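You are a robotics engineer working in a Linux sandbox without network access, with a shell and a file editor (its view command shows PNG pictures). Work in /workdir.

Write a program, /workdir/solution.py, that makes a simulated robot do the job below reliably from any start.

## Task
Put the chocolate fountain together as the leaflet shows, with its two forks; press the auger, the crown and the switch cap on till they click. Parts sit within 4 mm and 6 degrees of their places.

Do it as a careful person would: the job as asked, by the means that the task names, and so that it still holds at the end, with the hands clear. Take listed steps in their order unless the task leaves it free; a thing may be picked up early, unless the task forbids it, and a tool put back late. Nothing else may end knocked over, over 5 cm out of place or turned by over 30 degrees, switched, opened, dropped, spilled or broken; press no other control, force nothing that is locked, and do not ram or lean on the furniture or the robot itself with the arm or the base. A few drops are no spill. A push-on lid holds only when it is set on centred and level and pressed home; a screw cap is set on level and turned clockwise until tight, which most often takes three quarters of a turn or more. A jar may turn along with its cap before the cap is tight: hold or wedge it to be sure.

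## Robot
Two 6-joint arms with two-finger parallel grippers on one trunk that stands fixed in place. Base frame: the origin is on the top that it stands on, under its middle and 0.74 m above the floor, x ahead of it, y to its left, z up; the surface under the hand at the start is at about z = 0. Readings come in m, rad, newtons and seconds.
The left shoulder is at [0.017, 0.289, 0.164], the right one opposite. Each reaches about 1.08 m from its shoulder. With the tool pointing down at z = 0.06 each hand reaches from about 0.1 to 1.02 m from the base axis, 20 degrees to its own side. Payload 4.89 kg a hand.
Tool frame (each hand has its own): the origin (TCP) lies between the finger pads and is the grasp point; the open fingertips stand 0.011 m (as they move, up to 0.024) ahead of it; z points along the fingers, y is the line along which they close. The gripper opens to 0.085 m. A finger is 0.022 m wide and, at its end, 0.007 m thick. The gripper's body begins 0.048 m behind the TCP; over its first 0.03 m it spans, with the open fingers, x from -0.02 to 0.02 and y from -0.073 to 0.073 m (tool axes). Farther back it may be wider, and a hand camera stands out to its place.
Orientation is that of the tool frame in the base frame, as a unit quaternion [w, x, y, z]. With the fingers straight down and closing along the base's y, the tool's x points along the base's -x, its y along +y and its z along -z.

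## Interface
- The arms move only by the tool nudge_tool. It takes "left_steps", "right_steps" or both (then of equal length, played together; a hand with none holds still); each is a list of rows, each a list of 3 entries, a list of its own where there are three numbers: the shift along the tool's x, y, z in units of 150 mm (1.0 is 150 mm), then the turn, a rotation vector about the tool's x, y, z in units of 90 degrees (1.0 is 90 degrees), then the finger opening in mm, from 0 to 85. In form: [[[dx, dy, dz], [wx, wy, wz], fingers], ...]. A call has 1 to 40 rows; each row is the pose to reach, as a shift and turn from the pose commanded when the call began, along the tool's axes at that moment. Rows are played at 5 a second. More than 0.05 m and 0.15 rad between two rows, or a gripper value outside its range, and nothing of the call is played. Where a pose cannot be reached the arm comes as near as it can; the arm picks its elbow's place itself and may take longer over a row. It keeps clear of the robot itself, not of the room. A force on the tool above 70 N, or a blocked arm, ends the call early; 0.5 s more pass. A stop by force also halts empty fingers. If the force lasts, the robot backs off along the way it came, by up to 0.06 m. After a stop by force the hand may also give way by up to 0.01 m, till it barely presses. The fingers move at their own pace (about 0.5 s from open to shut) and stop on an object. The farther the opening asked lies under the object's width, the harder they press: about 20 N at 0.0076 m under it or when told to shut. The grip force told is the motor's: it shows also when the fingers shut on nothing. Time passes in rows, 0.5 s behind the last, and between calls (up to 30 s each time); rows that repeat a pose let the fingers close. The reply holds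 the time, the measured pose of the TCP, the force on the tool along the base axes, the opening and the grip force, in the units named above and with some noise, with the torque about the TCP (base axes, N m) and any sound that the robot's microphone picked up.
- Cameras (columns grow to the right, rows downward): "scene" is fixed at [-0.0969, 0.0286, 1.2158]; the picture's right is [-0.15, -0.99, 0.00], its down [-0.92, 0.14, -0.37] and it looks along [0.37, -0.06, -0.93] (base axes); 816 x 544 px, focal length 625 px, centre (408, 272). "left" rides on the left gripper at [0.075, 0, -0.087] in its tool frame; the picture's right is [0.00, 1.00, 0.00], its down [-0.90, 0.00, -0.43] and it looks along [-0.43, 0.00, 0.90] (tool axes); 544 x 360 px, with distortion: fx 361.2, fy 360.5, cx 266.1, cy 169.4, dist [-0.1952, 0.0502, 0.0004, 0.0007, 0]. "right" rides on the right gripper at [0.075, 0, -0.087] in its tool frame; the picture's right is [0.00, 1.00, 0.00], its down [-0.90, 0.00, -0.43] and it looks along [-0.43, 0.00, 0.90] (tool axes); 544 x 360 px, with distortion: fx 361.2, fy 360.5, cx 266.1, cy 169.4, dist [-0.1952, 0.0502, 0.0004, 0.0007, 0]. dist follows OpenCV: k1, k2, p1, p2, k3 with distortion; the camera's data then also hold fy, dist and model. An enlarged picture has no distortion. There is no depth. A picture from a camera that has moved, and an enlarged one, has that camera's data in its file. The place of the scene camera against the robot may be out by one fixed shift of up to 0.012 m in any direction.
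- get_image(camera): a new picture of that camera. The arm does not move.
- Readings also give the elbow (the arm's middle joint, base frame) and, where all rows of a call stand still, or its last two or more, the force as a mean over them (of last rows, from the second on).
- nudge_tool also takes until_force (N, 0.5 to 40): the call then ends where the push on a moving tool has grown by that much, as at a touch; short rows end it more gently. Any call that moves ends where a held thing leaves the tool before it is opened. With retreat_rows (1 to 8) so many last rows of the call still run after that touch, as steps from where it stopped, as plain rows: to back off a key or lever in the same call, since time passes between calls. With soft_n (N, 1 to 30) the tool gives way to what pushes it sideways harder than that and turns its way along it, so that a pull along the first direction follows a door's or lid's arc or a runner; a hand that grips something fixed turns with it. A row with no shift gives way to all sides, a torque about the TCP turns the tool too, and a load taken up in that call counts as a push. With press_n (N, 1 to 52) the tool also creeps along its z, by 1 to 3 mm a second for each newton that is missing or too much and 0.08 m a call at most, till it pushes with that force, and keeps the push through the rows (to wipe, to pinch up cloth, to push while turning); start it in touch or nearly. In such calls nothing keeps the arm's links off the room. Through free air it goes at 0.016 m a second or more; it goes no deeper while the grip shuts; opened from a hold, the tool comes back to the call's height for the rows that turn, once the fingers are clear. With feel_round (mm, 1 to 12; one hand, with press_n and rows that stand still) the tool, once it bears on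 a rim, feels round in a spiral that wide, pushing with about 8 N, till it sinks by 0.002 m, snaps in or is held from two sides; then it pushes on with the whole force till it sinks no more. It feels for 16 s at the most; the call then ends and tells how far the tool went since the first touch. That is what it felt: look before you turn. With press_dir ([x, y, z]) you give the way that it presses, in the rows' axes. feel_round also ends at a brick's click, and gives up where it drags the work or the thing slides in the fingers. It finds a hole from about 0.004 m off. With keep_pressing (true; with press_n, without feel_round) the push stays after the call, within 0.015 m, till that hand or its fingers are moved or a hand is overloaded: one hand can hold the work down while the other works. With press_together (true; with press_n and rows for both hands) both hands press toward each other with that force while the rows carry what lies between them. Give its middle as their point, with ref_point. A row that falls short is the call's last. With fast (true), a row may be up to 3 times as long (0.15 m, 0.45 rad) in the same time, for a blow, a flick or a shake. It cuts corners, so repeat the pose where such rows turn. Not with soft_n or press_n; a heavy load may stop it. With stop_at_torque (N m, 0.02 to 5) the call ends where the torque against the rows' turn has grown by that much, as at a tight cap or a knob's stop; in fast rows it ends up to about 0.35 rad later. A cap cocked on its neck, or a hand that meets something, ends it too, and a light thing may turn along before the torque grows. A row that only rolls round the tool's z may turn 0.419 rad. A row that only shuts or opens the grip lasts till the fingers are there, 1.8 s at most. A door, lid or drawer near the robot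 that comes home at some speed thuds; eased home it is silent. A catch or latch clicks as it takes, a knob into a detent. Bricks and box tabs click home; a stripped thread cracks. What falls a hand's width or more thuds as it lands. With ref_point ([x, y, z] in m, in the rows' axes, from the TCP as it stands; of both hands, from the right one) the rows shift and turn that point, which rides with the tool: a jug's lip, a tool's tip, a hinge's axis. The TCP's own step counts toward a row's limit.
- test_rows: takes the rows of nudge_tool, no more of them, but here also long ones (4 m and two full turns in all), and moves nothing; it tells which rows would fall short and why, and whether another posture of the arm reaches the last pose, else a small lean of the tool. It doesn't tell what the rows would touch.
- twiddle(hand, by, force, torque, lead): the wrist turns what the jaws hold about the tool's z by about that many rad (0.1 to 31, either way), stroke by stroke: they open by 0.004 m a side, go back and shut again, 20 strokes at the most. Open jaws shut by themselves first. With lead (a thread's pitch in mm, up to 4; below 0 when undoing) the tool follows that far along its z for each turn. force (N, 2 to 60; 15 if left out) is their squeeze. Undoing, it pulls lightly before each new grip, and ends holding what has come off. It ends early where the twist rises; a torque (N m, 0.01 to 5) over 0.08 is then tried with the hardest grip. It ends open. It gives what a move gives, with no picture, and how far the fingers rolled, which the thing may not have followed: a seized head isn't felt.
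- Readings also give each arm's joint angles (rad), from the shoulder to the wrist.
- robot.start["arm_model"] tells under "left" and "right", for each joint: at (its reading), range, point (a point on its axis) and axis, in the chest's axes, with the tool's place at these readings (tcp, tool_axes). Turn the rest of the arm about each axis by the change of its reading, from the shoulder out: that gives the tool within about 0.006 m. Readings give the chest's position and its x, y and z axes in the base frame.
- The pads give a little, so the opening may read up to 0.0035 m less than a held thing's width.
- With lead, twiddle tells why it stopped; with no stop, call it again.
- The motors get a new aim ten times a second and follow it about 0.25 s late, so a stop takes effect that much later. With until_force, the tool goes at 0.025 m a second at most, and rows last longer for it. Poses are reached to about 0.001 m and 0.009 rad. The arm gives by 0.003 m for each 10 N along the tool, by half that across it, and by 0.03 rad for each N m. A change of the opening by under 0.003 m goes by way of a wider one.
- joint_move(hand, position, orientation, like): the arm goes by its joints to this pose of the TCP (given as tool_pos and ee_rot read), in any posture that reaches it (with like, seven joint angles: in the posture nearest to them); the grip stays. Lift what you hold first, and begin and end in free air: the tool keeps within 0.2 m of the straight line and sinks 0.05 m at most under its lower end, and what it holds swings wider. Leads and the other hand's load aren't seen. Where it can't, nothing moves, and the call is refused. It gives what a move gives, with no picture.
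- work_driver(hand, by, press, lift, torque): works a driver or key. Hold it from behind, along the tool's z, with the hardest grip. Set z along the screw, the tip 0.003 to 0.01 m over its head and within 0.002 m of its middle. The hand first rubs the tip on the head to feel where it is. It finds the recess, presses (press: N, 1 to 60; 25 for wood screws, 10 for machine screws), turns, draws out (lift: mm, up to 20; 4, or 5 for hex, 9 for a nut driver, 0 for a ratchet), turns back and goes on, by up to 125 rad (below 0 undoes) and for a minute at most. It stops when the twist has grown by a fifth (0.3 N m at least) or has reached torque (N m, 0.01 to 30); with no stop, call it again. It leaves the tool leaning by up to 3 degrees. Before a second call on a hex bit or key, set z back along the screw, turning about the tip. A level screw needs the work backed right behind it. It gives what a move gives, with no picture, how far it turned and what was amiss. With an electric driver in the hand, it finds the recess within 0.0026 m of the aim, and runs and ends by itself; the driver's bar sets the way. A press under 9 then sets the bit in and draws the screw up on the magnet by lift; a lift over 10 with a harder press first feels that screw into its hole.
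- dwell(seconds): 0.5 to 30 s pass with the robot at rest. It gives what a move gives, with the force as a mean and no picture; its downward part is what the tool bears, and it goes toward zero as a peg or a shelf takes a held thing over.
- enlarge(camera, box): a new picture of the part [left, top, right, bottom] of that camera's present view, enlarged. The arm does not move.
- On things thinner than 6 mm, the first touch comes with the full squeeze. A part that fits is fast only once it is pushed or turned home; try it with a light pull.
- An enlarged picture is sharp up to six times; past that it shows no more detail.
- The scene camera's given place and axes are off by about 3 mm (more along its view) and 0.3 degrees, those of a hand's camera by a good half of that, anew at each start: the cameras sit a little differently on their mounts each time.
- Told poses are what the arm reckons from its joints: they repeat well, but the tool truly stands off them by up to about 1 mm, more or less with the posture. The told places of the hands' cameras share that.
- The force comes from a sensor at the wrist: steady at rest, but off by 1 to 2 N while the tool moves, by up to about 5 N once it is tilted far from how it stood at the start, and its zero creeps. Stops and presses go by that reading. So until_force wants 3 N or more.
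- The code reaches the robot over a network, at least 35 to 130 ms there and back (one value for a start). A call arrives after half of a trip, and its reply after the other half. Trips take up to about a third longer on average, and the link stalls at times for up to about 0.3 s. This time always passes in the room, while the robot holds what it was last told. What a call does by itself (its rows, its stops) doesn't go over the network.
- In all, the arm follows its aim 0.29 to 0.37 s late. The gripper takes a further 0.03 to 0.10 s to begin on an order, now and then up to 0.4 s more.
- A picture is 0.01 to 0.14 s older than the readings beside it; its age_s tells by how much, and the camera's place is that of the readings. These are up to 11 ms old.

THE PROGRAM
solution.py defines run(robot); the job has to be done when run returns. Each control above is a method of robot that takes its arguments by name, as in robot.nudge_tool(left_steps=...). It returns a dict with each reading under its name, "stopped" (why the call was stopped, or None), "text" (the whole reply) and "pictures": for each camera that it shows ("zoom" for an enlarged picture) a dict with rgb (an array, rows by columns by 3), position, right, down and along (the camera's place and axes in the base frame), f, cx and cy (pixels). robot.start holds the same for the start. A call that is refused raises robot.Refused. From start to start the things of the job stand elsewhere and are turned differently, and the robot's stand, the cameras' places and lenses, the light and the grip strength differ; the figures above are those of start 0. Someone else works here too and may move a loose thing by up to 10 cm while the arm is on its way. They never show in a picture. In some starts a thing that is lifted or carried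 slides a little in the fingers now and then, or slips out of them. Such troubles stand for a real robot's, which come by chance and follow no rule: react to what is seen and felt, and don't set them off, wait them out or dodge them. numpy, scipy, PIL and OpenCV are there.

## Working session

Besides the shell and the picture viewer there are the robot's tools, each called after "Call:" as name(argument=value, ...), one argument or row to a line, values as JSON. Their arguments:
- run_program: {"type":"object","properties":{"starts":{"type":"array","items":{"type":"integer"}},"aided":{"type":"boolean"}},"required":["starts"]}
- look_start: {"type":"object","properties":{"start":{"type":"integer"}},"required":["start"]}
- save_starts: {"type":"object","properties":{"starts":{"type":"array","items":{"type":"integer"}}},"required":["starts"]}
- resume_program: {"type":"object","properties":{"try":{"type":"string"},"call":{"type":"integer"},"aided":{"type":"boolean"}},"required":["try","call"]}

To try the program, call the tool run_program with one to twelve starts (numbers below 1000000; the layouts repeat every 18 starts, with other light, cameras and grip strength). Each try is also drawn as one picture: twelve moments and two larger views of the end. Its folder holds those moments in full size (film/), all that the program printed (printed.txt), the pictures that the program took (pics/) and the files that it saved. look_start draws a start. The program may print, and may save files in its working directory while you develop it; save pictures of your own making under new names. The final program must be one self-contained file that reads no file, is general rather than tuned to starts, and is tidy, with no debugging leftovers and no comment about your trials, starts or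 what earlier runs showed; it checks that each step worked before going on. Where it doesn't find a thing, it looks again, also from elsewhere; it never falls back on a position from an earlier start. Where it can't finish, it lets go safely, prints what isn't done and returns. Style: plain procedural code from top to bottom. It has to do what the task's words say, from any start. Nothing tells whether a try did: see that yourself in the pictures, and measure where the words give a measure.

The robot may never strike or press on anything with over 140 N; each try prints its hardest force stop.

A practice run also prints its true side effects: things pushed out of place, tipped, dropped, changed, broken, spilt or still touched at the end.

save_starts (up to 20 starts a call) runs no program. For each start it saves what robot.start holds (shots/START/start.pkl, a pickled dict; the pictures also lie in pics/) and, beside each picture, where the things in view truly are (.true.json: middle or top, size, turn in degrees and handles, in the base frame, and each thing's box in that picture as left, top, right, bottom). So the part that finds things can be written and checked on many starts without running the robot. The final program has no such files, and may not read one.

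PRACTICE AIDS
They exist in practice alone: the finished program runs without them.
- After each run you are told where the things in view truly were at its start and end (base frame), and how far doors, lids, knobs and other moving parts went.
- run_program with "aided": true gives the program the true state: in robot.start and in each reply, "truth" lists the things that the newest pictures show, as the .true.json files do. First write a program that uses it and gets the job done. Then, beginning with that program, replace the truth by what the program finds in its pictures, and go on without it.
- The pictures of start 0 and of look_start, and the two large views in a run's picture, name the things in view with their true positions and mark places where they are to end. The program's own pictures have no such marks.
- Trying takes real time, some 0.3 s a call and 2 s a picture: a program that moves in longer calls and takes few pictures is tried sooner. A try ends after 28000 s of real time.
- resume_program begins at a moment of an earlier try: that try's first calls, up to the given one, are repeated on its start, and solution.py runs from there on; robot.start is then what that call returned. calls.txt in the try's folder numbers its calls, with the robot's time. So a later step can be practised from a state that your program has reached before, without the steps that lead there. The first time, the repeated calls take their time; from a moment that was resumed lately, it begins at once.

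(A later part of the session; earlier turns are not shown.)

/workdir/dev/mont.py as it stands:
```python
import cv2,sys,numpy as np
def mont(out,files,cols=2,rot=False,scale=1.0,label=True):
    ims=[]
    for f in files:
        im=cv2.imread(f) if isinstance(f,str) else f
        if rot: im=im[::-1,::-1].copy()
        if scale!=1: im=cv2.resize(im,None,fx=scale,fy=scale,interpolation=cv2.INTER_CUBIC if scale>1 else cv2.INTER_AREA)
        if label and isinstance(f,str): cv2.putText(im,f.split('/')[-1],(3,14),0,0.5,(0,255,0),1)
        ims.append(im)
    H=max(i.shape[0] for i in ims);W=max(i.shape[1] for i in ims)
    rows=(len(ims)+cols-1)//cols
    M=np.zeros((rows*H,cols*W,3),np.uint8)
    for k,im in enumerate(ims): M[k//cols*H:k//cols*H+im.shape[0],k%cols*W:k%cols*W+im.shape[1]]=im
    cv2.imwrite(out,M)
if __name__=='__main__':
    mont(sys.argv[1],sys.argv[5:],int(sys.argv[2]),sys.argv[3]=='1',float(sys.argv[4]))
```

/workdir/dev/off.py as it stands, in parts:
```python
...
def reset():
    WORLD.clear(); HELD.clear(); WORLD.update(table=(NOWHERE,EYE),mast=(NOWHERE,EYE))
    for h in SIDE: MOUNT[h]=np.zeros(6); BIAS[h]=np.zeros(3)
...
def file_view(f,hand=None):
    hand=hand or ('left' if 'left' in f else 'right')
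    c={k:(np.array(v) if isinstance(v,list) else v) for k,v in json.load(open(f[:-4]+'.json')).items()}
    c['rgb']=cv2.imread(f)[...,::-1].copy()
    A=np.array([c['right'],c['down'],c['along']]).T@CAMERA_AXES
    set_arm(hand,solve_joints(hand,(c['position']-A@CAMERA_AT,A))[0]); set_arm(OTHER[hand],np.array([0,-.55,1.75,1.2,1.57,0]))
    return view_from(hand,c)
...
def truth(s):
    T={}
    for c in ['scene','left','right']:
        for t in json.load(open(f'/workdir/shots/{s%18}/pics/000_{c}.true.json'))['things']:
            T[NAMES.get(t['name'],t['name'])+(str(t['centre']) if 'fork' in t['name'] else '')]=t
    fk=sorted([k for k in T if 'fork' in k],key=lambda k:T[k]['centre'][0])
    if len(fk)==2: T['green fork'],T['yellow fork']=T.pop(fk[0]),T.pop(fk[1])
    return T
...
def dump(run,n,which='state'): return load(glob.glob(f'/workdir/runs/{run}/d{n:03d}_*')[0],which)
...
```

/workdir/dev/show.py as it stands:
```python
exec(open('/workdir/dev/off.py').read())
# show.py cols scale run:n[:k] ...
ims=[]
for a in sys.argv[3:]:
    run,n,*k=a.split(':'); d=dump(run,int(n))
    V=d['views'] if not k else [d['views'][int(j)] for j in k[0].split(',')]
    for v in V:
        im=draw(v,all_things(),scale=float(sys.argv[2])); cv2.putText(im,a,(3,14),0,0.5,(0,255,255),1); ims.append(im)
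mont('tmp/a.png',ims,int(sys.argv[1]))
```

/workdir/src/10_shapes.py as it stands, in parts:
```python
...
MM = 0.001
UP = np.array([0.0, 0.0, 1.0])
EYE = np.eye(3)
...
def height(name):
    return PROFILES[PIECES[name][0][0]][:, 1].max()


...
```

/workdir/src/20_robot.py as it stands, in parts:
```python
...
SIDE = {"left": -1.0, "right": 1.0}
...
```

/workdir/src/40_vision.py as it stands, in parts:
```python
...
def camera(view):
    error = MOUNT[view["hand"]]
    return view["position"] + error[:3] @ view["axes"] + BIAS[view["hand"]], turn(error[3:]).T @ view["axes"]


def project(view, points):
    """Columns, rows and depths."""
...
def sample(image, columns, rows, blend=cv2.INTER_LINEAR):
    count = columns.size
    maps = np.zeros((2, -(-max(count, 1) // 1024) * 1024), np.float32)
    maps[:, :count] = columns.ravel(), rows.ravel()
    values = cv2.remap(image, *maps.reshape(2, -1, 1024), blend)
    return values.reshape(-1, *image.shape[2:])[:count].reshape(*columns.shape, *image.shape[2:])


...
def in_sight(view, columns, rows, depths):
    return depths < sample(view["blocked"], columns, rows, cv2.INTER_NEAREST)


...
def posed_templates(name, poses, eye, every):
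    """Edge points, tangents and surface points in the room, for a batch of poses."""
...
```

```bash
cd /workdir; ls runs/010_start3 | head -80; cat runs/010_start3/printed.txt | cut -c1-260 | head -120; ls -la --time-style=full-iso runs/011_start*/film.png | awk '{print $7,$9}'
```

```text
calls.txt
d001_survey_.pkl
d002_calibrate_left.pkl
d003_calibrate_right.pkl
d004_examine_right_cap.pkl
d005_take_cap.pkl
d006_check_grip_right.pkl
d007_check_grip_right.pkl
d008_line_up_right.pkl
d009_seated_right_cap.pkl
d010_examine_right_basin.pkl
d011_take_basin.pkl
d012_check_grip_right.pkl
d013_check_grip_right.pkl
d014_line_up_right.pkl
d015_seated_right_basin.pkl
d016_examine_right_auger.pkl
d017_take_auger.pkl
d018_check_grip_right.pkl
d019_check_grip_right.pkl
d020_line_up_right.pkl
d021_seated_right_auger.pkl
d022_examine_left_tower.pkl
d023_take_tower.pkl
d024_check_grip_left.pkl
d025_check_grip_left.pkl
d026_line_up_left.pkl
d027_seated_left_tower.pkl
d028_examine_right_large_tier.pkl
d029_take_large_tier.pkl
d030_check_grip_right.pkl
d031_check_grip_right.pkl
d032_line_up_right.pkl
d033_seated_right_large_tier.pkl
d034_examine_left_middle_tier.pkl
d035_take_middle_tier.pkl
d036_check_grip_left.pkl
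d037_check_grip_left.pkl
d038_line_up_left.pkl
d039_seated_left_middle_tier.pkl
d040_examine_right_small_tier.pkl
d041_take_small_tier.pkl
d042_check_grip_right.pkl
d043_check_grip_right.pkl
d044_line_up_right.pkl
d045_seated_right_small_tier.pkl
d046_examine_left_crown.pkl
d047_take_crown.pkl
d048_check_grip_left.pkl
d049_check_grip_left.pkl
d050_line_up_left.pkl
d051_seated_left_crown.pkl
d052_examine_left_green_fork.pkl
d053_take_green_fork.pkl
d054_check_grip_left.pkl
d055_check_grip_left.pkl
d056_line_up_left.pkl
d057_seated_left_green_fork.pkl
film
film.png
pics
printed.txt
solution.py
  30    29 survey #1  
  30    29 find_parts  basin [342. 388.  32.] 0.70; large tier [ 260. -254.   31.] 0.75; middle tier [452. 210.  31.] 0.75; small tier [ 516. -335.   24.] 0.60; green fork [ 381. -231.   75.] 0.36; yellow fork [ 431. -292.   75.] 0.46; auger [ 468. -207.   78.
  47    76 calibrate #2 left mount [-1.6 -1.3 -3.9 -3.6  1.8  0.6] bias [ 0.   0.  -0.7] base [333.1  39.4  15. ] t0.0 base q0.56 d[-0.   0.3  0.7] 
  64   105 calibrate #3 right mount [0.2 1.4 0.6 5.  1.8 0.6] bias [-0.1 -0.2 -1.1] base [333.1  39.4  15. ] t0.0 base q0.61 d[0.1 0.2 1.1] 
  74   124   examine #4 right cap True mid [236.2 234.3  23.5] t0.0: r0.50 q0.67 t4, r0.49 q0.66 t4, r0.44 q0.54 t175, r0.42 q0.47 t47 
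  74   124   plans  cap right 1.6 
  81   137   take #5 cap True open 25.6/26.0 F28 cap q0.57 d[ 0.1  0.2 -0.3] | cap q0.66 d[ 0.2  0.7 -0.8] grip [ 0.  -0.  29.6] ty0.2 tx-0.0 
  82   137   check_grip #6 True grip [-1.6 -0.5 31.6] ty0.3 tx0.0 cap q0.85 d[ 1.3  1.1 -1.9] | cap q0.76 d[ 0.  -0.2  0.2] 
  85   140     check_grip #7 True grip [-2.  -0.7 32.4] ty0.3 tx0.0 cap q0.85 d[ 0.4  0.2 -0.9] | cap q0.82 d[-0.3 -0.7  1.2] 
  85   140   line_up #8 seat [333.6 145.9  29. ] t0.0 part [333.6 143.9  53. ] t0.3 switch q0.61 d[0.3 1.5 0.1] 
  89   143     > {'until_force': 4} [332.3 145.6  62.9] F [0.2 0.4 0.7] o25.6 stopped in row 12 (right hand): the force on the tool changed by as much as was asked; the commanded pose now lies on the row's line, as far along as the tool got
  90   146     > {'press_n': 25, 'feel_round': 3} [331.5 147.5  59.9] F [1.3 0.  1.8] o25.6 the right tool went since the first touch: [-0.0008, 0.0015, -0.0027] / heard: snap / stopped in row 8 (right hand): it sank and bears again, or is held from two sides;
  91   152     > {'press_n': 25, 'feel_round': 3} [333.2 144.4  58.8] F [ 4.5 -0.5  8.3] o25.6 the right tool went since the first touch: [0.0015, -0.0028, -0.001]
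  92   170     > {'press_n': 25, 'feel_round': 3} [334.4 147.7  58. ] F [-4.7 -1.1  6.6] o25.6 the right tool went since the first touch: [0.0011, 0.0032, -0.0009]
  92   187   insert  True off [ 2.1  2.3 -4.5] 
  95   191   seated #9 cap True cap q0.36 d[-0.2 -0.4  0.3] 
  95   191 put_on  ===== cap True 
 101   200   examine #10 right basin True mid [341.8 387.   32. ] t0.0: r0.75 q0.63 t0 
 101   200   plans  basin right 3.0 
 108   213   take #11 basin True open 52.8/50.0 F27 basin q0.58 d[ 0.1  0.2 -0. ] | basin q0.64 d[ 0.1  0.4 -0.2] grip [-0.1  0.  30.3] ty-0.3 tx-0.0 
 109   213   check_grip #12 True grip [-0.7 -0.3 30.5] ty-0.4 tx-0.0 basin q0.62 d[ 0.6  0.4 -0.2] | basin q0.58 d[ 0.1 -0.2  0.2] 
 112   217     check_grip #13 True grip [-0.7 -0.6 31.1] ty-0.4 tx-0.1 basin q0.62 d[ 0.1 -0.2 -0.6] | basin q0.61 d[ 0.1 -0.1  0.4] 
 112   217   line_up #14 seat [332.8  39.5  73. ] t0.0 part [334.7  39.2 109.9] t0.1 motor q0.33 d[-0.3  0.1 -0. ] 
 116   221     > {'until_force': 4} [331.3  40.  104.4] F [-0.2 -0.3 -2. ] o52.8 stopped in row 19 (right hand): the force on the tool changed by as much as was asked; the commanded pose now lies on the row's line, as far along as the tool got
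 116   226   insert  True off [-0.4  0.4 -0.8] 
 119   229   seated #15 basin True basin q0.64 d[-0.8  0.5 -0.6] 
 119   229 put_on  ===== basin True 
 125   237   examine #16 right auger True mid [ 468.5 -205.7   77.5] t0.0: r0.49 q0.49 t0, r0.49 q0.50 t0, r0.10 q0.14 t92, r0.08 q0.15 t91 
 125   237   plans  auger right 3.2 
 132   251   take #17 auger True open 8.0/8.0 F27 auger q0.50 d[-0.2  0.1  1. ] | auger q0.53 d[0.3 0.1 0.2] grip [  1.2  -0.  132.1] ty-0.4 tx-0.0 
 133   251   check_grip #18 True grip [  1.5  -0.1 130.9] ty-0.8 tx-0.1 auger q0.68 d[-0.3 -0.1  1.3] | auger q0.66 d[-0.1 -0.   0.2] 
 136   255     check_grip #19 True grip [  2.2  -0.4 130.9] ty-1.0 tx-0.2 auger q0.65 d[-0.3 -0.7 -0.1] | auger q0.62 d[-0.3 -0.1 -0. ] 
 136   255   line_up #20 seat [333.2  40.7  85. ] t0.0 part [333.1  39.  120.9] t0.6 motor q0.66 d[0.1 1.3 0. ] 
 140   258     > {'until_force': 4} [332.6  41.5 218.1] F [-0.1  0.  -3. ] o8.0 heard: snap / stopped in row 18 (right hand): the force on the tool changed by as much as was asked; the commanded pose now lies on the row's line, as far along as the tool got
 141   262     > {'press_n': 25, 'feel_round': 3} [334.9  43.6 217.6] F [-4.4  3.5  6.8] o8.0 the right tool went since the first touch: [0.0023, 0.0022, -0.0006]
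 142   280     > {'press_n': 25, 'feel_round': 3} [334.   44.3 217.7] F [-0.1 -0.8  0.3] o8.0 the right tool went since the first touch: [-0.001, 0.0004, 0.0] / stopped in row 8 (right hand): it sank and bears again, or is held from two sides; the commanded po
 143   292     > {'press_n': 25, 'feel_round': 3} [333.2  42.9 217.5] F [ 0.2 -3.6  1.7] o8.0 the right tool went since the first touch: [-0.0008, -0.0013, -0.0001] / stopped in row 8 (right hand): it sank and bears again, or is held from two sides; the comman
 143   303   insert  True off [ 1.  -1.6  0.6] 
 146   307   seated #21 auger True auger q0.58 d[ 0.5 -0.2 -0.2] 
 146   307 put_on  ===== auger True 
 154   322   examine #22 left tower True mid [479.1 377.1  80. ] t0.0: r0.38 q0.59 t0, r0.38 q0.59 t0, r0.38 q0.59 t0, r0.19 q0.24 t179 
 154   322   plans  tower left 2.1 
 161   337   take #23 tower True open 34.9/34.0 F28 tower q0.58 d[-0.   0.  -0.7] | tower q0.61 d[-0.2  0.1 -0.2] grip [ 0.4  0.  98.9] ty0.0 tx-0.0 
 162   337   check_grip #24 True grip [ 1.1 -0.6 98.5] ty-0.0 tx0.1 tower q0.43 d[-0.6 -0.7  0.4] | tower q0.40 d[ 0.3 -0.3  0.1] 
 165   343     check_grip #25 True grip [ -0.3  -0.6 100. ] ty0.3 tx-0.4 tower q0.50 d[ 0.1 -0.6  0.4] | tower q0.64 d[-0.4 -0.2  0.2] 
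 165   343   line_up #26 seat [334.5  39.6  77. ] t0.0 part [333.   38.6 220.8] t0.8 basin q0.43 d[ 2.1 -0.4  0.4] 
 170   355     > {'until_force': 4} [335.8  40.3 176.8] F [0.1 0.2 1.2] o34.9 stopped in row 32 (left hand): the force on the tool changed by as much as was asked; the commanded pose now lies on the row's line, as far along as the tool got
 170   362   insert  True off [ 0.1 -0.5 -0.9] 
 173   366   seated #27 tower True tower q0.62 d[ 2.1 -0.2  0.6] 
 173   366 put_on  ===== tower True (8s)
 181   377   examine #28 right large tier True mid [ 259.3 -252.8   31. ] t0.0: r0.76 q0.88 t0, r0.76 q0.88 t0, r0.76 q0.88 t0, r0.76 q0.88 t0 
 181   377   plans  large tier right 1.0 
 188   389   take #29 large tier True open 48.0/48.2 F28 large tier q0.79 d[-0.1 -0.1 -0.6] | large tier q0.88 d[-0.2 -0.2 -0.4] grip [-24.4   0.   37.3] ty40.0 tx-0.0 
 189   389   check_grip #30 True grip [-24.5  -0.6  38.1] ty39.8 tx0.0 large tier q0.84 d[ 0.1 -0.7 -0.7] | large tier q0.84 d[ 0.1 -0.1  0.5] 
 192   396     check_grip #31 True grip [-25.2  -0.   37.3] ty39.9 tx-0.0 large tier q0.76 d[ 1.1 -0.2  0.1] | large tier q0.75 d[0.1 0.  0.3] 
 192   396   line_up #32 seat [334.5  39.6 106. ] t0.0 part [336.1  39.6 224.9] t0.3 tower q0.44 d[ 0.  -0.   0.1] 
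 197   408     > {'until_force': 4} [337.9  37.2 152.4] F [-0.7  1.  -0.7] o48.0 stopped in row 18 (right hand): the force on the tool changed by as much as was asked; the commanded pose now lies on the row's line, as far along as the tool got
 197   412   insert  True off [-0.5  0.5  0.6] 
 200   417   seated #33 large tier True large tier q0.76 d[-0.8  0.3  0.5] 
 200   417 put_on  ===== large tier True (3s)
 208   429   examine #34 left middle tier True mid [451.2 209.3  31. ] t0.0: r0.76 q0.81 t0, r0.76 q0.81 t0, r0.76 q0.81 t0, r0.76 q0.81 t0 
 208   429   plans  middle tier left 0.9 
 215   441   take #35 middle tier True open 43.2/43.4 F28 middle tier q0.72 d[-0.2 -0.  -0.8] | middle tier q0.85 d[-0.3 -0.1 -0.2] grip [-16.5   0.   41.7] ty30.1 tx-0.0 
 216   441   check_grip #36 True grip [-16.8  -1.2  42.6] ty30.2 tx-0.1 middle tier q0.74 d[-0.5 -1.1 -0.9] | middle tier q0.64 d[-0.2 -0.6  0.1] 
 219   446     check_grip #37 True grip [-17.2  -0.8  42.1] ty30.3 tx-0.2 middle tier q0.65 d[ 0.7 -0.1  0.3] | middle tier q0.67 d[0.1 0.2 0.1] 
 219   446   line_up #38 seat [334.2  39.3 135. ] t0.0 part [335.2  38.  224.2] t0.2 tower q0.45 d[-0.3 -0.3  0.2] 
 224   458     > {'until_force': 4} [339.9  35.8 182.2] F [ 0.7 -0.5 -0.8] o43.2 stopped in row 5 (left hand): the force on the tool changed by as much as was asked; the commanded pose now lies on the row's line, as far along as the tool got
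 224   460   insert  True off [ 0.4 -0.1  1.5] 
 227   464   seated #39 middle tier True middle tier q0.49 d[ 0.2 -0.4  1.2] 
 227   464 put_on  ===== middle tier True (4s)
 235   476   examine #40 right small tier True mid [ 514.7 -333.1   24.6] t13.8: r0.72 q0.75 t14, r0.72 q0.75 t14, r0.72 q0.75 t14, r0.72 q0.75 t14 
 235   476   plans  small tier right 0.9 
 242   491   take #41 small tier True open 38.7/38.4 F28 small tier q0.67 d[-0.1  0.  -0. ] | small tier q0.79 d[-0.3  0.1  0.3] grip [-18.3   0.   40.7] ty29.8 tx-0.0 
 243   491   check_grip #42 True grip [-18.1   0.   41.1] ty29.6 tx-0.1 small tier q0.70 d[-0.3  0.3 -0.1] | small tier q0.70 d[ 0.1 -0.   0.4] 
 246   497     check_grip #43 True grip [-18.3  -0.3  41.1] ty29.6 tx-0.1 small tier q0.52 d[ 0.2 -0.3 -0.1] | small tier q0.56 d[-0.1  0.  -0.3] 
 246   497   line_up #44 seat [334.6  39.6 164. ] t0.0 part [336.4  40.  225.2] t0.3 tower q0.43 d[ 0.1 -0.1  0.2] 
 250   500     > {'until_force': 4} [338.5  40.5 210.9] F [0.1 0.3 0.5] o38.7 stopped in row 31 (right hand): the force on the tool changed by as much as was asked; the commanded pose now lies on the row's line, as far along as the tool got
 250   507   insert  True off [-0.2  0.3  1. ] 
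 253   511   seated #45 small tier True small tier q0.43 d[-0.4 -0.1  0.1] 
 253   511 put_on  ===== small tier True (4s)
 261   523   examine #46 left crown True mid [483.2 -59.6  26.5] t0.0: r0.68 q0.69 t1, r0.68 q0.69 t1, r0.36 q0.27 t143, r0.37 q0.26 t141 
 261   523   plans  crown left 1.4 
 268   535   take #47 crown True open 50.6/50.0 F28 crown q0.63 d[ 0.  -0.1 -0.2] | crown q0.72 d[ 0.2 -0.4 -0.9] grip [-0.3  0.  37.7] ty-0.1 tx-0.0 
 269   535   check_grip #48 True grip [-0.5 -0.9 39.2] ty-0.2 tx0.0 crown q0.69 d[-0.5 -0.8 -1.4] | crown q0.70 d[-0.2 -0.1  0.3] 
 272   540     check_grip #49 True grip [-0.2 -0.8 39.6] ty-0.3 tx-0.0 crown q0.66 d[-0.1  0.2 -0.4] | crown q0.43 d[-0.5  0.4  0.7] 
 272   540   line_up #50 seat [334.1  39.9 199. ] t0.0 part [333.2  39.1 223.6] t0.2 tower q0.53 d[-0.4  0.2 -0. ] 
 276   543     > {'until_force': 4} [334.4  40.5 237.7] F [1.2 0.2 3.2] o50.6 heard: snap
 277   546     > {'press_n': 25, 'feel_round': 3} [335.1  38.9 236.7] F [1.3 2.4 8. ] o50.6 the left tool went since the first touch: [0.001, -0.0018, -0.0011]
 278   564     > {'press_n': 25, 'feel_round': 3} [336.7  38.  234.7] F [-0.5  0.9  8.2] o49.9 the left tool went since the first touch: [0.0019, -0.001, -0.0019]
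 279   580     > {'press_n': 25, 'feel_round': 3} [338.5  38.5 232.9] F [-2.6 -1.2  7.9] o49.6 the left tool went since the first touch: [0.0015, 0.0007, -0.0016]
 279   597   insert  True off [ 4.2 -2.4 -6.3] 
 282   601   seated #51 crown True crown q0.51 d[ 1.4 -1.9 -0.4] 
 282   601 put_on  ===== crown True 
 288   610   examine #52 left green fork True mid [ 379.4 -230.6   75. ] t1.1: r0.39 q0.46 t1, r0.39 q0.46 t1, r0.34 q0.46 t7 
 288   610   plans  green fork left 3.4 
 297   627   take #53 green fork True open 12.2/12.0 F28 green fork q0.53 d[ 0.1 -0.3 -0.8] | green fork q0.57 d[-0.  -0.2 -0.4] grip [ -0.5   0.  119.9] ty0.3 tx-0.0 
 298   627   check_grip #54 True grip [ -0.9  -0.5 119.4] ty0.3 tx0.1 green fork q0.52 d[-0.1 -0.6  0.4] | green fork q0.54 d[-0.3  0.1  0.1] 
 301   630     check_grip #55 True grip [ -2.2  -0.9 119.8] ty0.6 tx0.2 green fork q0.49 d[ 0.5 -1.3 -0.4] | green fork q0.41 d[-0.  -0.2  0.3] 
 301   630   line_up #56 seat [308.6 -68.   28. ] t0.0 part [310.6 -69.1  91.3] t0.5 sleeve q0.31 d[-0.4  0.1 -0. ] 
 305   633     > {'until_force': 4} [308.7 -66.7 199.3] F [0.5 0.2 1.4] o12.2 stopped in row 6 (left hand): the force on the tool changed by as much as was asked; the commanded pose now lies on the row's line, as far along as the tool got
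 306   635     > {'press_n': 10, 'feel_round': 3} [309.1 -69.5 197.9] F [3.  0.7 6.7] o12.2 the left tool went since the first touch: [0.0002, -0.0026, -0.0015]
 307   652     > {'press_n': 10, 'feel_round': 3} [311.8 -70.7 196.5] F [-0.2  0.4  8.9] o12.2 the left tool went since the first touch: [0.0027, -0.0011, -0.0014]
 308   669     > {'press_n': 10, 'feel_round': 3} [310.7 -68.8 195.6] F [ 0.8 -1.   8.7] o12.2 the left tool went since the first touch: [-0.0011, 0.0017, -0.001]
 308   686   insert  False off [ 2.8 -2.6 47.2] 
 309   686   > {} [310.6 -68.7 195.6] F [0.2 0.1 0. ] o25.6 heard: thud
 311   690   seated #57 green fork False green fork q0.27 d[-0.6 -1.  -0.1] 
 311   690 put_on  ===== green fork False 
not done: green fork
 313   694 cpu 55 s
00:00:00.000000000 runs/011_start20/film.png
00:00:00.000000000 runs/011_start26/film.png
00:00:00.000000000 runs/011_start27/film.png
00:00:00.000000000 runs/011_start28/film.png
00:00:00.000000000 runs/011_start29/film.png
00:00:00.000000000 runs/011_start30/film.png
00:00:00.000000000 runs/011_start31/film.png
00:00:00.000000000 runs/011_start32/film.png
00:00:00.000000000 runs/011_start33/film.png
00:00:00.000000000 runs/011_start34/film.png
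00:00:00.000000000 runs/011_start35/film.png
00:00:00.000000000 runs/011_start41/film.png
```

View /workdir/start0/pics/000_scene.png

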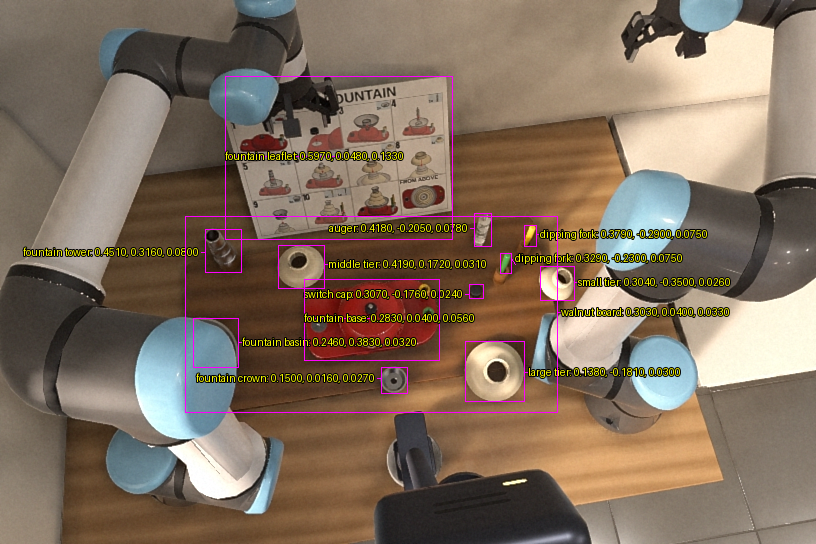

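```bash
cd /workdir; cat > dev/tr.py <<'EOF'
EXTRA={(8,'cap'):(173,-66,9,0),(15,'cap'):(135,53,13,87),(17,'cap'):(176,-29,9,0),(10,'basin'):(331,386,32,0),(7,'large tier'):(262,-277,31,0),(12,'tower'):(374,270,80,0)}
def full_truth(s):
    T=truth(s)
    for (l,n),v in EXTRA.items():
        if l==s%18 and n not in T: T[n]=dict(centre=[a*MM for a in v[:3]],tilt=v[3],yaw=0)
    return T
SURVEYS=[f'011_start{s}' for s in (20,26,27,28,29,30,31,32,33,34,35,41)]+['010_start3','010_start7','009_start1']+[f'006_start{s}' for s in (0,4,5,6,9,10)]
def survey_of(run):
    s=int(run.split('start')[1])
    if run.startswith('006'):
        reset(); views=[file_view(f) for f in sorted(glob.glob(f'runs/{run}/pics/*t.png'))[2:]]
    else: views=dump(run,1)['views']
    return s,views
EOF
cat > dev/t4.py <<'EOF'
exec(open('/workdir/dev/off.py').read()); exec(open('/workdir/dev/tr.py').read())
# colour statistics of the parts, relative to the wood
for run in SURVEYS:
    s,views=survey_of(run); T=full_truth(s); out=[]
    for h in SIDE:
        px=np.concatenate([v['log'][v['blocked']>1][::7] for v in views if v['hand']==h])
        red=px[:,0]-px[:,2]; gr=px[:,1]-px[:,::2].mean(1)
        w=(red>np.percentile(red,40))&(abs(gr)<0.12)
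        W=np.median(red[w]),np.median(gr[w]),np.median(px[w,1])
        line='%-12s %s wood r%.2f g%.2f b%.1f |'%(run,h[0],*W)
        for n in ('cap','crown','tower','auger','middle tier','basin','green fork','yellow fork'):
            if n not in T or T[n]['tilt']>20: line+='       -        |'; continue
            c=np.array(T[n]['centre']); pose=((c-height(n)/2*UP)[None],EYE[None]); vals=[]
            for v in views:
                if v['hand']!=h: continue
                f=posed_templates(n,pose,camera(v)[0],1)[2]; u,r,d=project(v,f); k=in_sight(v,u,r,d)
                if k.mean()>0.8: vals.append(sample(v['log'],u,r)[k])
            if not vals: line+='       -        |'; continue
            p=np.concatenate(vals)
            line+='%5.2f %4.2f %5.2f|'%(np.median(p[:,0]-p[:,2])-W[0],np.median(p[:,1]-p[:,::2].mean(1))-W[1],np.median(p[:,1])-W[2])
        print(line)
EOF
export OMP_NUM_THREADS=1 OPENBLAS_NUM_THREADS=1; python3 dev/t4.py
```

```text
011_start20  l wood r0.48 g0.05 b4.4 |-0.48 -0.03 -0.46|       -        |-0.23 -0.04 -0.11|-0.51 -0.02  0.59|-0.33 0.01  0.64|-0.46 -0.04  0.34|-0.47 0.45  0.20|       -        |
011_start20  r wood r0.42 g0.06 b4.7 |-0.47 -0.04 -0.73|       -        |       -        |-0.49 -0.03  0.51|-0.31 -0.00  0.42|       -        |-0.28 0.32  0.07| 0.78 0.39  0.33|
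011_start26  l wood r0.54 g0.02 b4.5 |-0.52 -0.04 -0.14|-0.44 -0.03  0.28|-0.31 -0.04 -0.18|-0.42 -0.02  0.34|-0.30 0.01  0.52|-0.47 -0.03  0.38|       -        |       -        |
011_start26  r wood r0.48 g0.04 b4.6 |-0.48 -0.03 -0.46|-0.43 -0.02  0.05|-0.03 -0.02 -0.49|-0.44 -0.02  0.53|-0.32 0.01  0.53|       -        |-0.28 0.42 -0.04| 0.80 0.37  0.13|
011_start27  l wood r0.58 g0.05 b4.3 |-0.49 -0.04 -0.41|       -        |-0.29 -0.04 -0.07|-0.44 -0.02  0.39|-0.32 0.01  0.70|-0.48 -0.03  0.32|-0.15 0.37 -0.24|       -        |
011_start27  r wood r0.47 g0.06 b4.5 |-0.49 -0.03 -0.57|       -        |       -        |-0.45 -0.02  0.49|-0.32 0.01  0.59|       -        |-0.37 0.45  0.10| 0.90 0.45  0.36|
011_start28  l wood r0.52 g0.05 b4.4 |-0.51 -0.04 -0.27|-0.45 -0.04  0.30|       -        |-0.44 -0.02  0.51|-0.30 0.01  0.61|-0.45 -0.03  0.28|-0.27 0.42  0.11|       -        |
011_start28  r wood r0.55 g0.03 b4.5 |-0.43 -0.05 -0.62|-0.44 -0.03  0.04|       -        |-0.47 -0.02  0.50|-0.31 0.01  0.43|       -        |-0.31 0.44  0.10| 0.98 0.49  0.37|
011_start29  l wood r0.60 g0.03 b4.5 |-0.37 -0.03 -0.47|-0.44 -0.03  0.32|-0.30 -0.03 -0.11|       -        |-0.30 0.01  0.52|-0.47 -0.03  0.32|       -        |       -        |
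011_start29  r wood r0.57 g0.03 b4.5 |-0.41 -0.03 -0.56|-0.45 -0.02  0.19|-0.13 -0.01 -0.18|-0.45 -0.02  0.52|-0.32 0.01  0.60|       -        |-0.26 0.41 -0.11| 0.80 0.40  0.08|
011_start30  l wood r0.58 g0.02 b4.2 |       -        |-0.45 -0.04  0.33|-0.28 -0.04 -0.14|       -        |-0.30 0.00  0.60|-0.50 -0.04  0.43|       -        |       -        |
011_start30  r wood r0.59 g0.03 b4.5 |       -        |-0.47 -0.04 -0.06| 0.01 -0.03 -0.69|-0.50 -0.03  0.65|-0.34 0.01  0.37|       -        |-0.47 0.40  0.30| 0.86 0.45  0.52|
011_start31  l wood r0.52 g0.04 b4.5 |       -        |-0.42 -0.03  0.35|-0.22 -0.04 -0.10|       -        |-0.29 0.01  0.60|-0.46 -0.03  0.33|       -        |       -        |
011_start31  r wood r0.57 g0.03 b4.4 |-0.47 -0.04 -0.46|-0.43 -0.03  0.14|-0.12 -0.03 -0.29|-0.47 -0.02  0.44|-0.31 0.00  0.45|       -        |-0.30 0.34  0.07| 0.85 0.43  0.30|
011_start32  l wood r0.63 g0.03 b4.4 |-0.48 -0.03 -0.59|       -        |-0.26 -0.04 -0.11|-0.41 -0.02  0.28|-0.31 0.01  0.60|-0.49 -0.03  0.39|       -        |       -        |
011_start32  r wood r0.63 g0.03 b4.5 |-0.36 -0.03 -0.88|       -        |       -        |-0.46 -0.02  0.59|-0.32 0.01  0.44|       -        |-0.30 0.42  0.06| 0.81 0.42  0.25|
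011_start33  l wood r0.56 g0.05 b4.3 |       -        |-0.47 -0.02  0.21|-0.19 -0.03 -0.14|-0.34 -0.01  0.51|-0.28 0.02  0.65|-0.48 -0.03  0.28|-0.24 0.47  0.25|       -        |
011_start33  r wood r0.63 g0.04 b4.5 |       -        |-0.51 -0.03 -0.01|       -        |-0.43 -0.02  0.54|-0.35 0.02  0.44|       -        |-0.40 0.46  0.31| 0.96 0.51  0.58|
011_start34  l wood r0.55 g0.04 b4.2 |-0.48 -0.03 -0.30|-0.47 -0.02  0.46|-0.30 -0.03 -0.10|-0.47 -0.01  0.42|-0.35 0.01  0.68|-0.46 -0.02  0.40|-0.19 0.37 -0.16|       -        |
011_start34  r wood r0.57 g0.05 b4.7 |-0.50 -0.04 -0.53|-0.48 -0.02  0.26|       -        |-0.52 -0.02  0.54|-0.38 0.00  0.61|       -        |-0.33 0.44  0.04| 0.89 0.46  0.26|
011_start35  l wood r0.56 g0.04 b4.3 |-0.47 -0.04 -0.05|       -        |-0.11 -0.02 -0.23|       -        |-0.30 0.01  0.58|-0.46 -0.03  0.32|       -        |       -        |
011_start35  r wood r0.53 g0.04 b4.4 |-0.49 -0.03 -0.44|-0.45 -0.02  0.18|-0.03 -0.00 -0.30|-0.48 -0.03  0.52|-0.30 0.02  0.43|       -        |-0.44 0.44  0.10| 0.72 0.39  0.32|
011_start41  l wood r0.58 g0.05 b4.4 |-0.46 -0.04 -0.56|-0.46 -0.03  0.34|       -        |-0.43 -0.02  0.27|-0.29 0.02  0.57|-0.46 -0.02  0.35|-0.20 0.40 -0.30|       -        |
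011_start41  r wood r0.51 g0.05 b4.6 |-0.45 -0.04 -0.69|-0.44 -0.03  0.16|       -        |-0.46 -0.02  0.54|-0.31 0.01  0.60|       -        |-0.28 0.40  0.11| 0.84 0.43  0.27|
010_start3   l wood r0.66 g0.04 b4.3 |-0.50 -0.04 -0.27|-0.43 -0.02  0.34|-0.23 -0.03 -0.19|-0.42 -0.02  0.36|-0.29 0.02  0.54|-0.44 -0.03  0.37|-0.18 0.26 -0.07|       -        |
010_start3   r wood r0.70 g0.03 b4.5 |       -        |-0.46 -0.03  0.12|       -        |-0.47 -0.02  0.51|-0.32 0.01  0.44|       -        |-0.24 0.30  0.01| 0.73 0.35  0.08|
010_start7   l wood r0.75 g0.03 b4.3 |-0.41 -0.04 -0.28|-0.55 -0.04  0.74|-0.28 -0.04 -0.08|-0.41 -0.02  0.16|-0.30 0.01  0.54|-0.46 -0.03  0.35|-0.15 0.24 -0.09|       -        |
010_start7   r wood r0.83 g0.09 b4.4 |-0.49 -0.04 -0.48|-0.51 -0.04  0.20|       -        |-0.48 -0.02  0.47|-0.34 0.01  0.52|       -        |-0.11 0.26 -0.09| 0.81 0.33 -0.07|
009_start1   l wood r0.72 g0.04 b4.4 |-0.39 -0.04 -0.29|-0.45 -0.03  0.33|-0.30 -0.04 -0.11|-0.45 -0.02  0.49|-0.30 0.01  0.59|-0.48 -0.03  0.33|-0.22 0.38 -0.07|       -        |
009_start1   r wood r0.59 g0.04 b4.6 |-0.48 -0.04 -0.51|-0.43 -0.02  0.07|-0.21 -0.02 -0.28|-0.46 -0.02  0.45|-0.30 0.01  0.47|       -        |-0.24 0.34 -0.00| 0.81 0.41  0.04|
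006_start0   l wood r0.59 g0.03 b4.2 |-0.48 -0.03 -0.13|-0.54 -0.03  1.12|-0.29 -0.03 -0.09|-0.37 -0.01  0.73|-0.25 0.02  0.70|-0.46 -0.03  0.29|-0.30 0.52  0.71|       -        |
006_start0   r wood r0.63 g0.03 b4.5 |-0.56 -0.04 -0.57|-0.55 -0.04  0.19|       -        |-0.48 -0.02  0.85|-0.33 0.01  0.39|       -        |-0.34 0.38  0.11| 0.94 0.46  0.35|
006_start4   l wood r0.53 g0.04 b4.6 |-0.48 -0.03 -0.29|-0.43 -0.02  0.35|       -        |-0.44 -0.02  0.44|-0.32 0.01  0.74|-0.48 -0.03  0.36|-0.30 0.44  0.04| 0.90 0.47  0.32|
006_start4   r wood r0.49 g0.05 b4.7 |-0.46 -0.04 -0.65|-0.40 -0.02 -0.04|       -        |-0.46 -0.02  0.34|-0.31 0.01  0.44|       -        |-0.31 0.40 -0.04| 0.86 0.43  0.20|
006_start5   l wood r0.57 g0.06 b4.3 |-0.43 -0.04 -0.50|-0.43 -0.03  0.26|       -        |-0.42 -0.02  0.48|-0.29 0.01  0.53|-0.44 -0.03  0.46|-0.25 0.35  0.11|       -        |
006_start5   r wood r0.59 g0.05 b4.4 |-0.44 -0.04 -0.71|-0.44 -0.03  0.11|       -        |-0.47 -0.02  0.54|-0.33 0.01  0.51|       -        |-0.33 0.43  0.14| 0.85 0.45  0.45|
006_start6   l wood r0.63 g0.04 b4.4 |       -        |-0.42 -0.02  0.33|       -        |       -        |-0.28 0.01  0.68|-0.46 -0.03  0.36|       -        |       -        |
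006_start6   r wood r0.64 g0.03 b4.4 |-0.51 -0.04 -0.26|-0.45 -0.03  0.29|       -        |-0.46 -0.02  0.44|-0.29 0.01  0.53|       -        |-0.17 0.35 -0.05| 0.94 0.45  0.12|
006_start9   l wood r0.53 g0.05 b4.3 |-0.48 -0.04 -0.35|       -        |-0.29 -0.04 -0.13|-0.45 -0.02  0.21|-0.33 0.00  0.63|-0.49 -0.04  0.39|-0.22 0.33 -0.06|       -        |
006_start9   r wood r0.56 g0.04 b4.5 |-0.51 -0.05 -0.53|       -        |       -        |-0.51 -0.03  0.38|-0.37 -0.00  0.41|       -        |-0.12 0.24 -0.11| 0.71 0.34 -0.15|
006_start10  l wood r0.55 g0.03 b4.0 |-0.50 -0.05 -0.30|-0.47 -0.03  0.37|       -        |-0.52 -0.03  0.72|-0.33 0.00  0.63|-0.44 -0.03  0.33|-0.42 0.44  0.38|       -        |
006_start10  r wood r0.50 g0.03 b4.6 |-0.47 -0.05 -0.74|-0.39 -0.02 -0.05|       -        |-0.49 -0.03  0.50|-0.29 0.01  0.39|       -        |-0.36 0.40  0.14| 0.81 0.43  0.43|
```

```bash
cd /workdir; export OMP_NUM_THREADS=1 OPENBLAS_NUM_THREADS=1; python3 dev/show.py 3 1 010_start3:8 010_start3:14 010_start3:20 010_start3:26 010_start3:32 010_start3:38 010_start3:44 010_start3:50 010_start3:56; python3 -c "
import cv2; print(cv2.imread('tmp/a.png').shape)"
```

```text
(1074, 1632, 3)
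```

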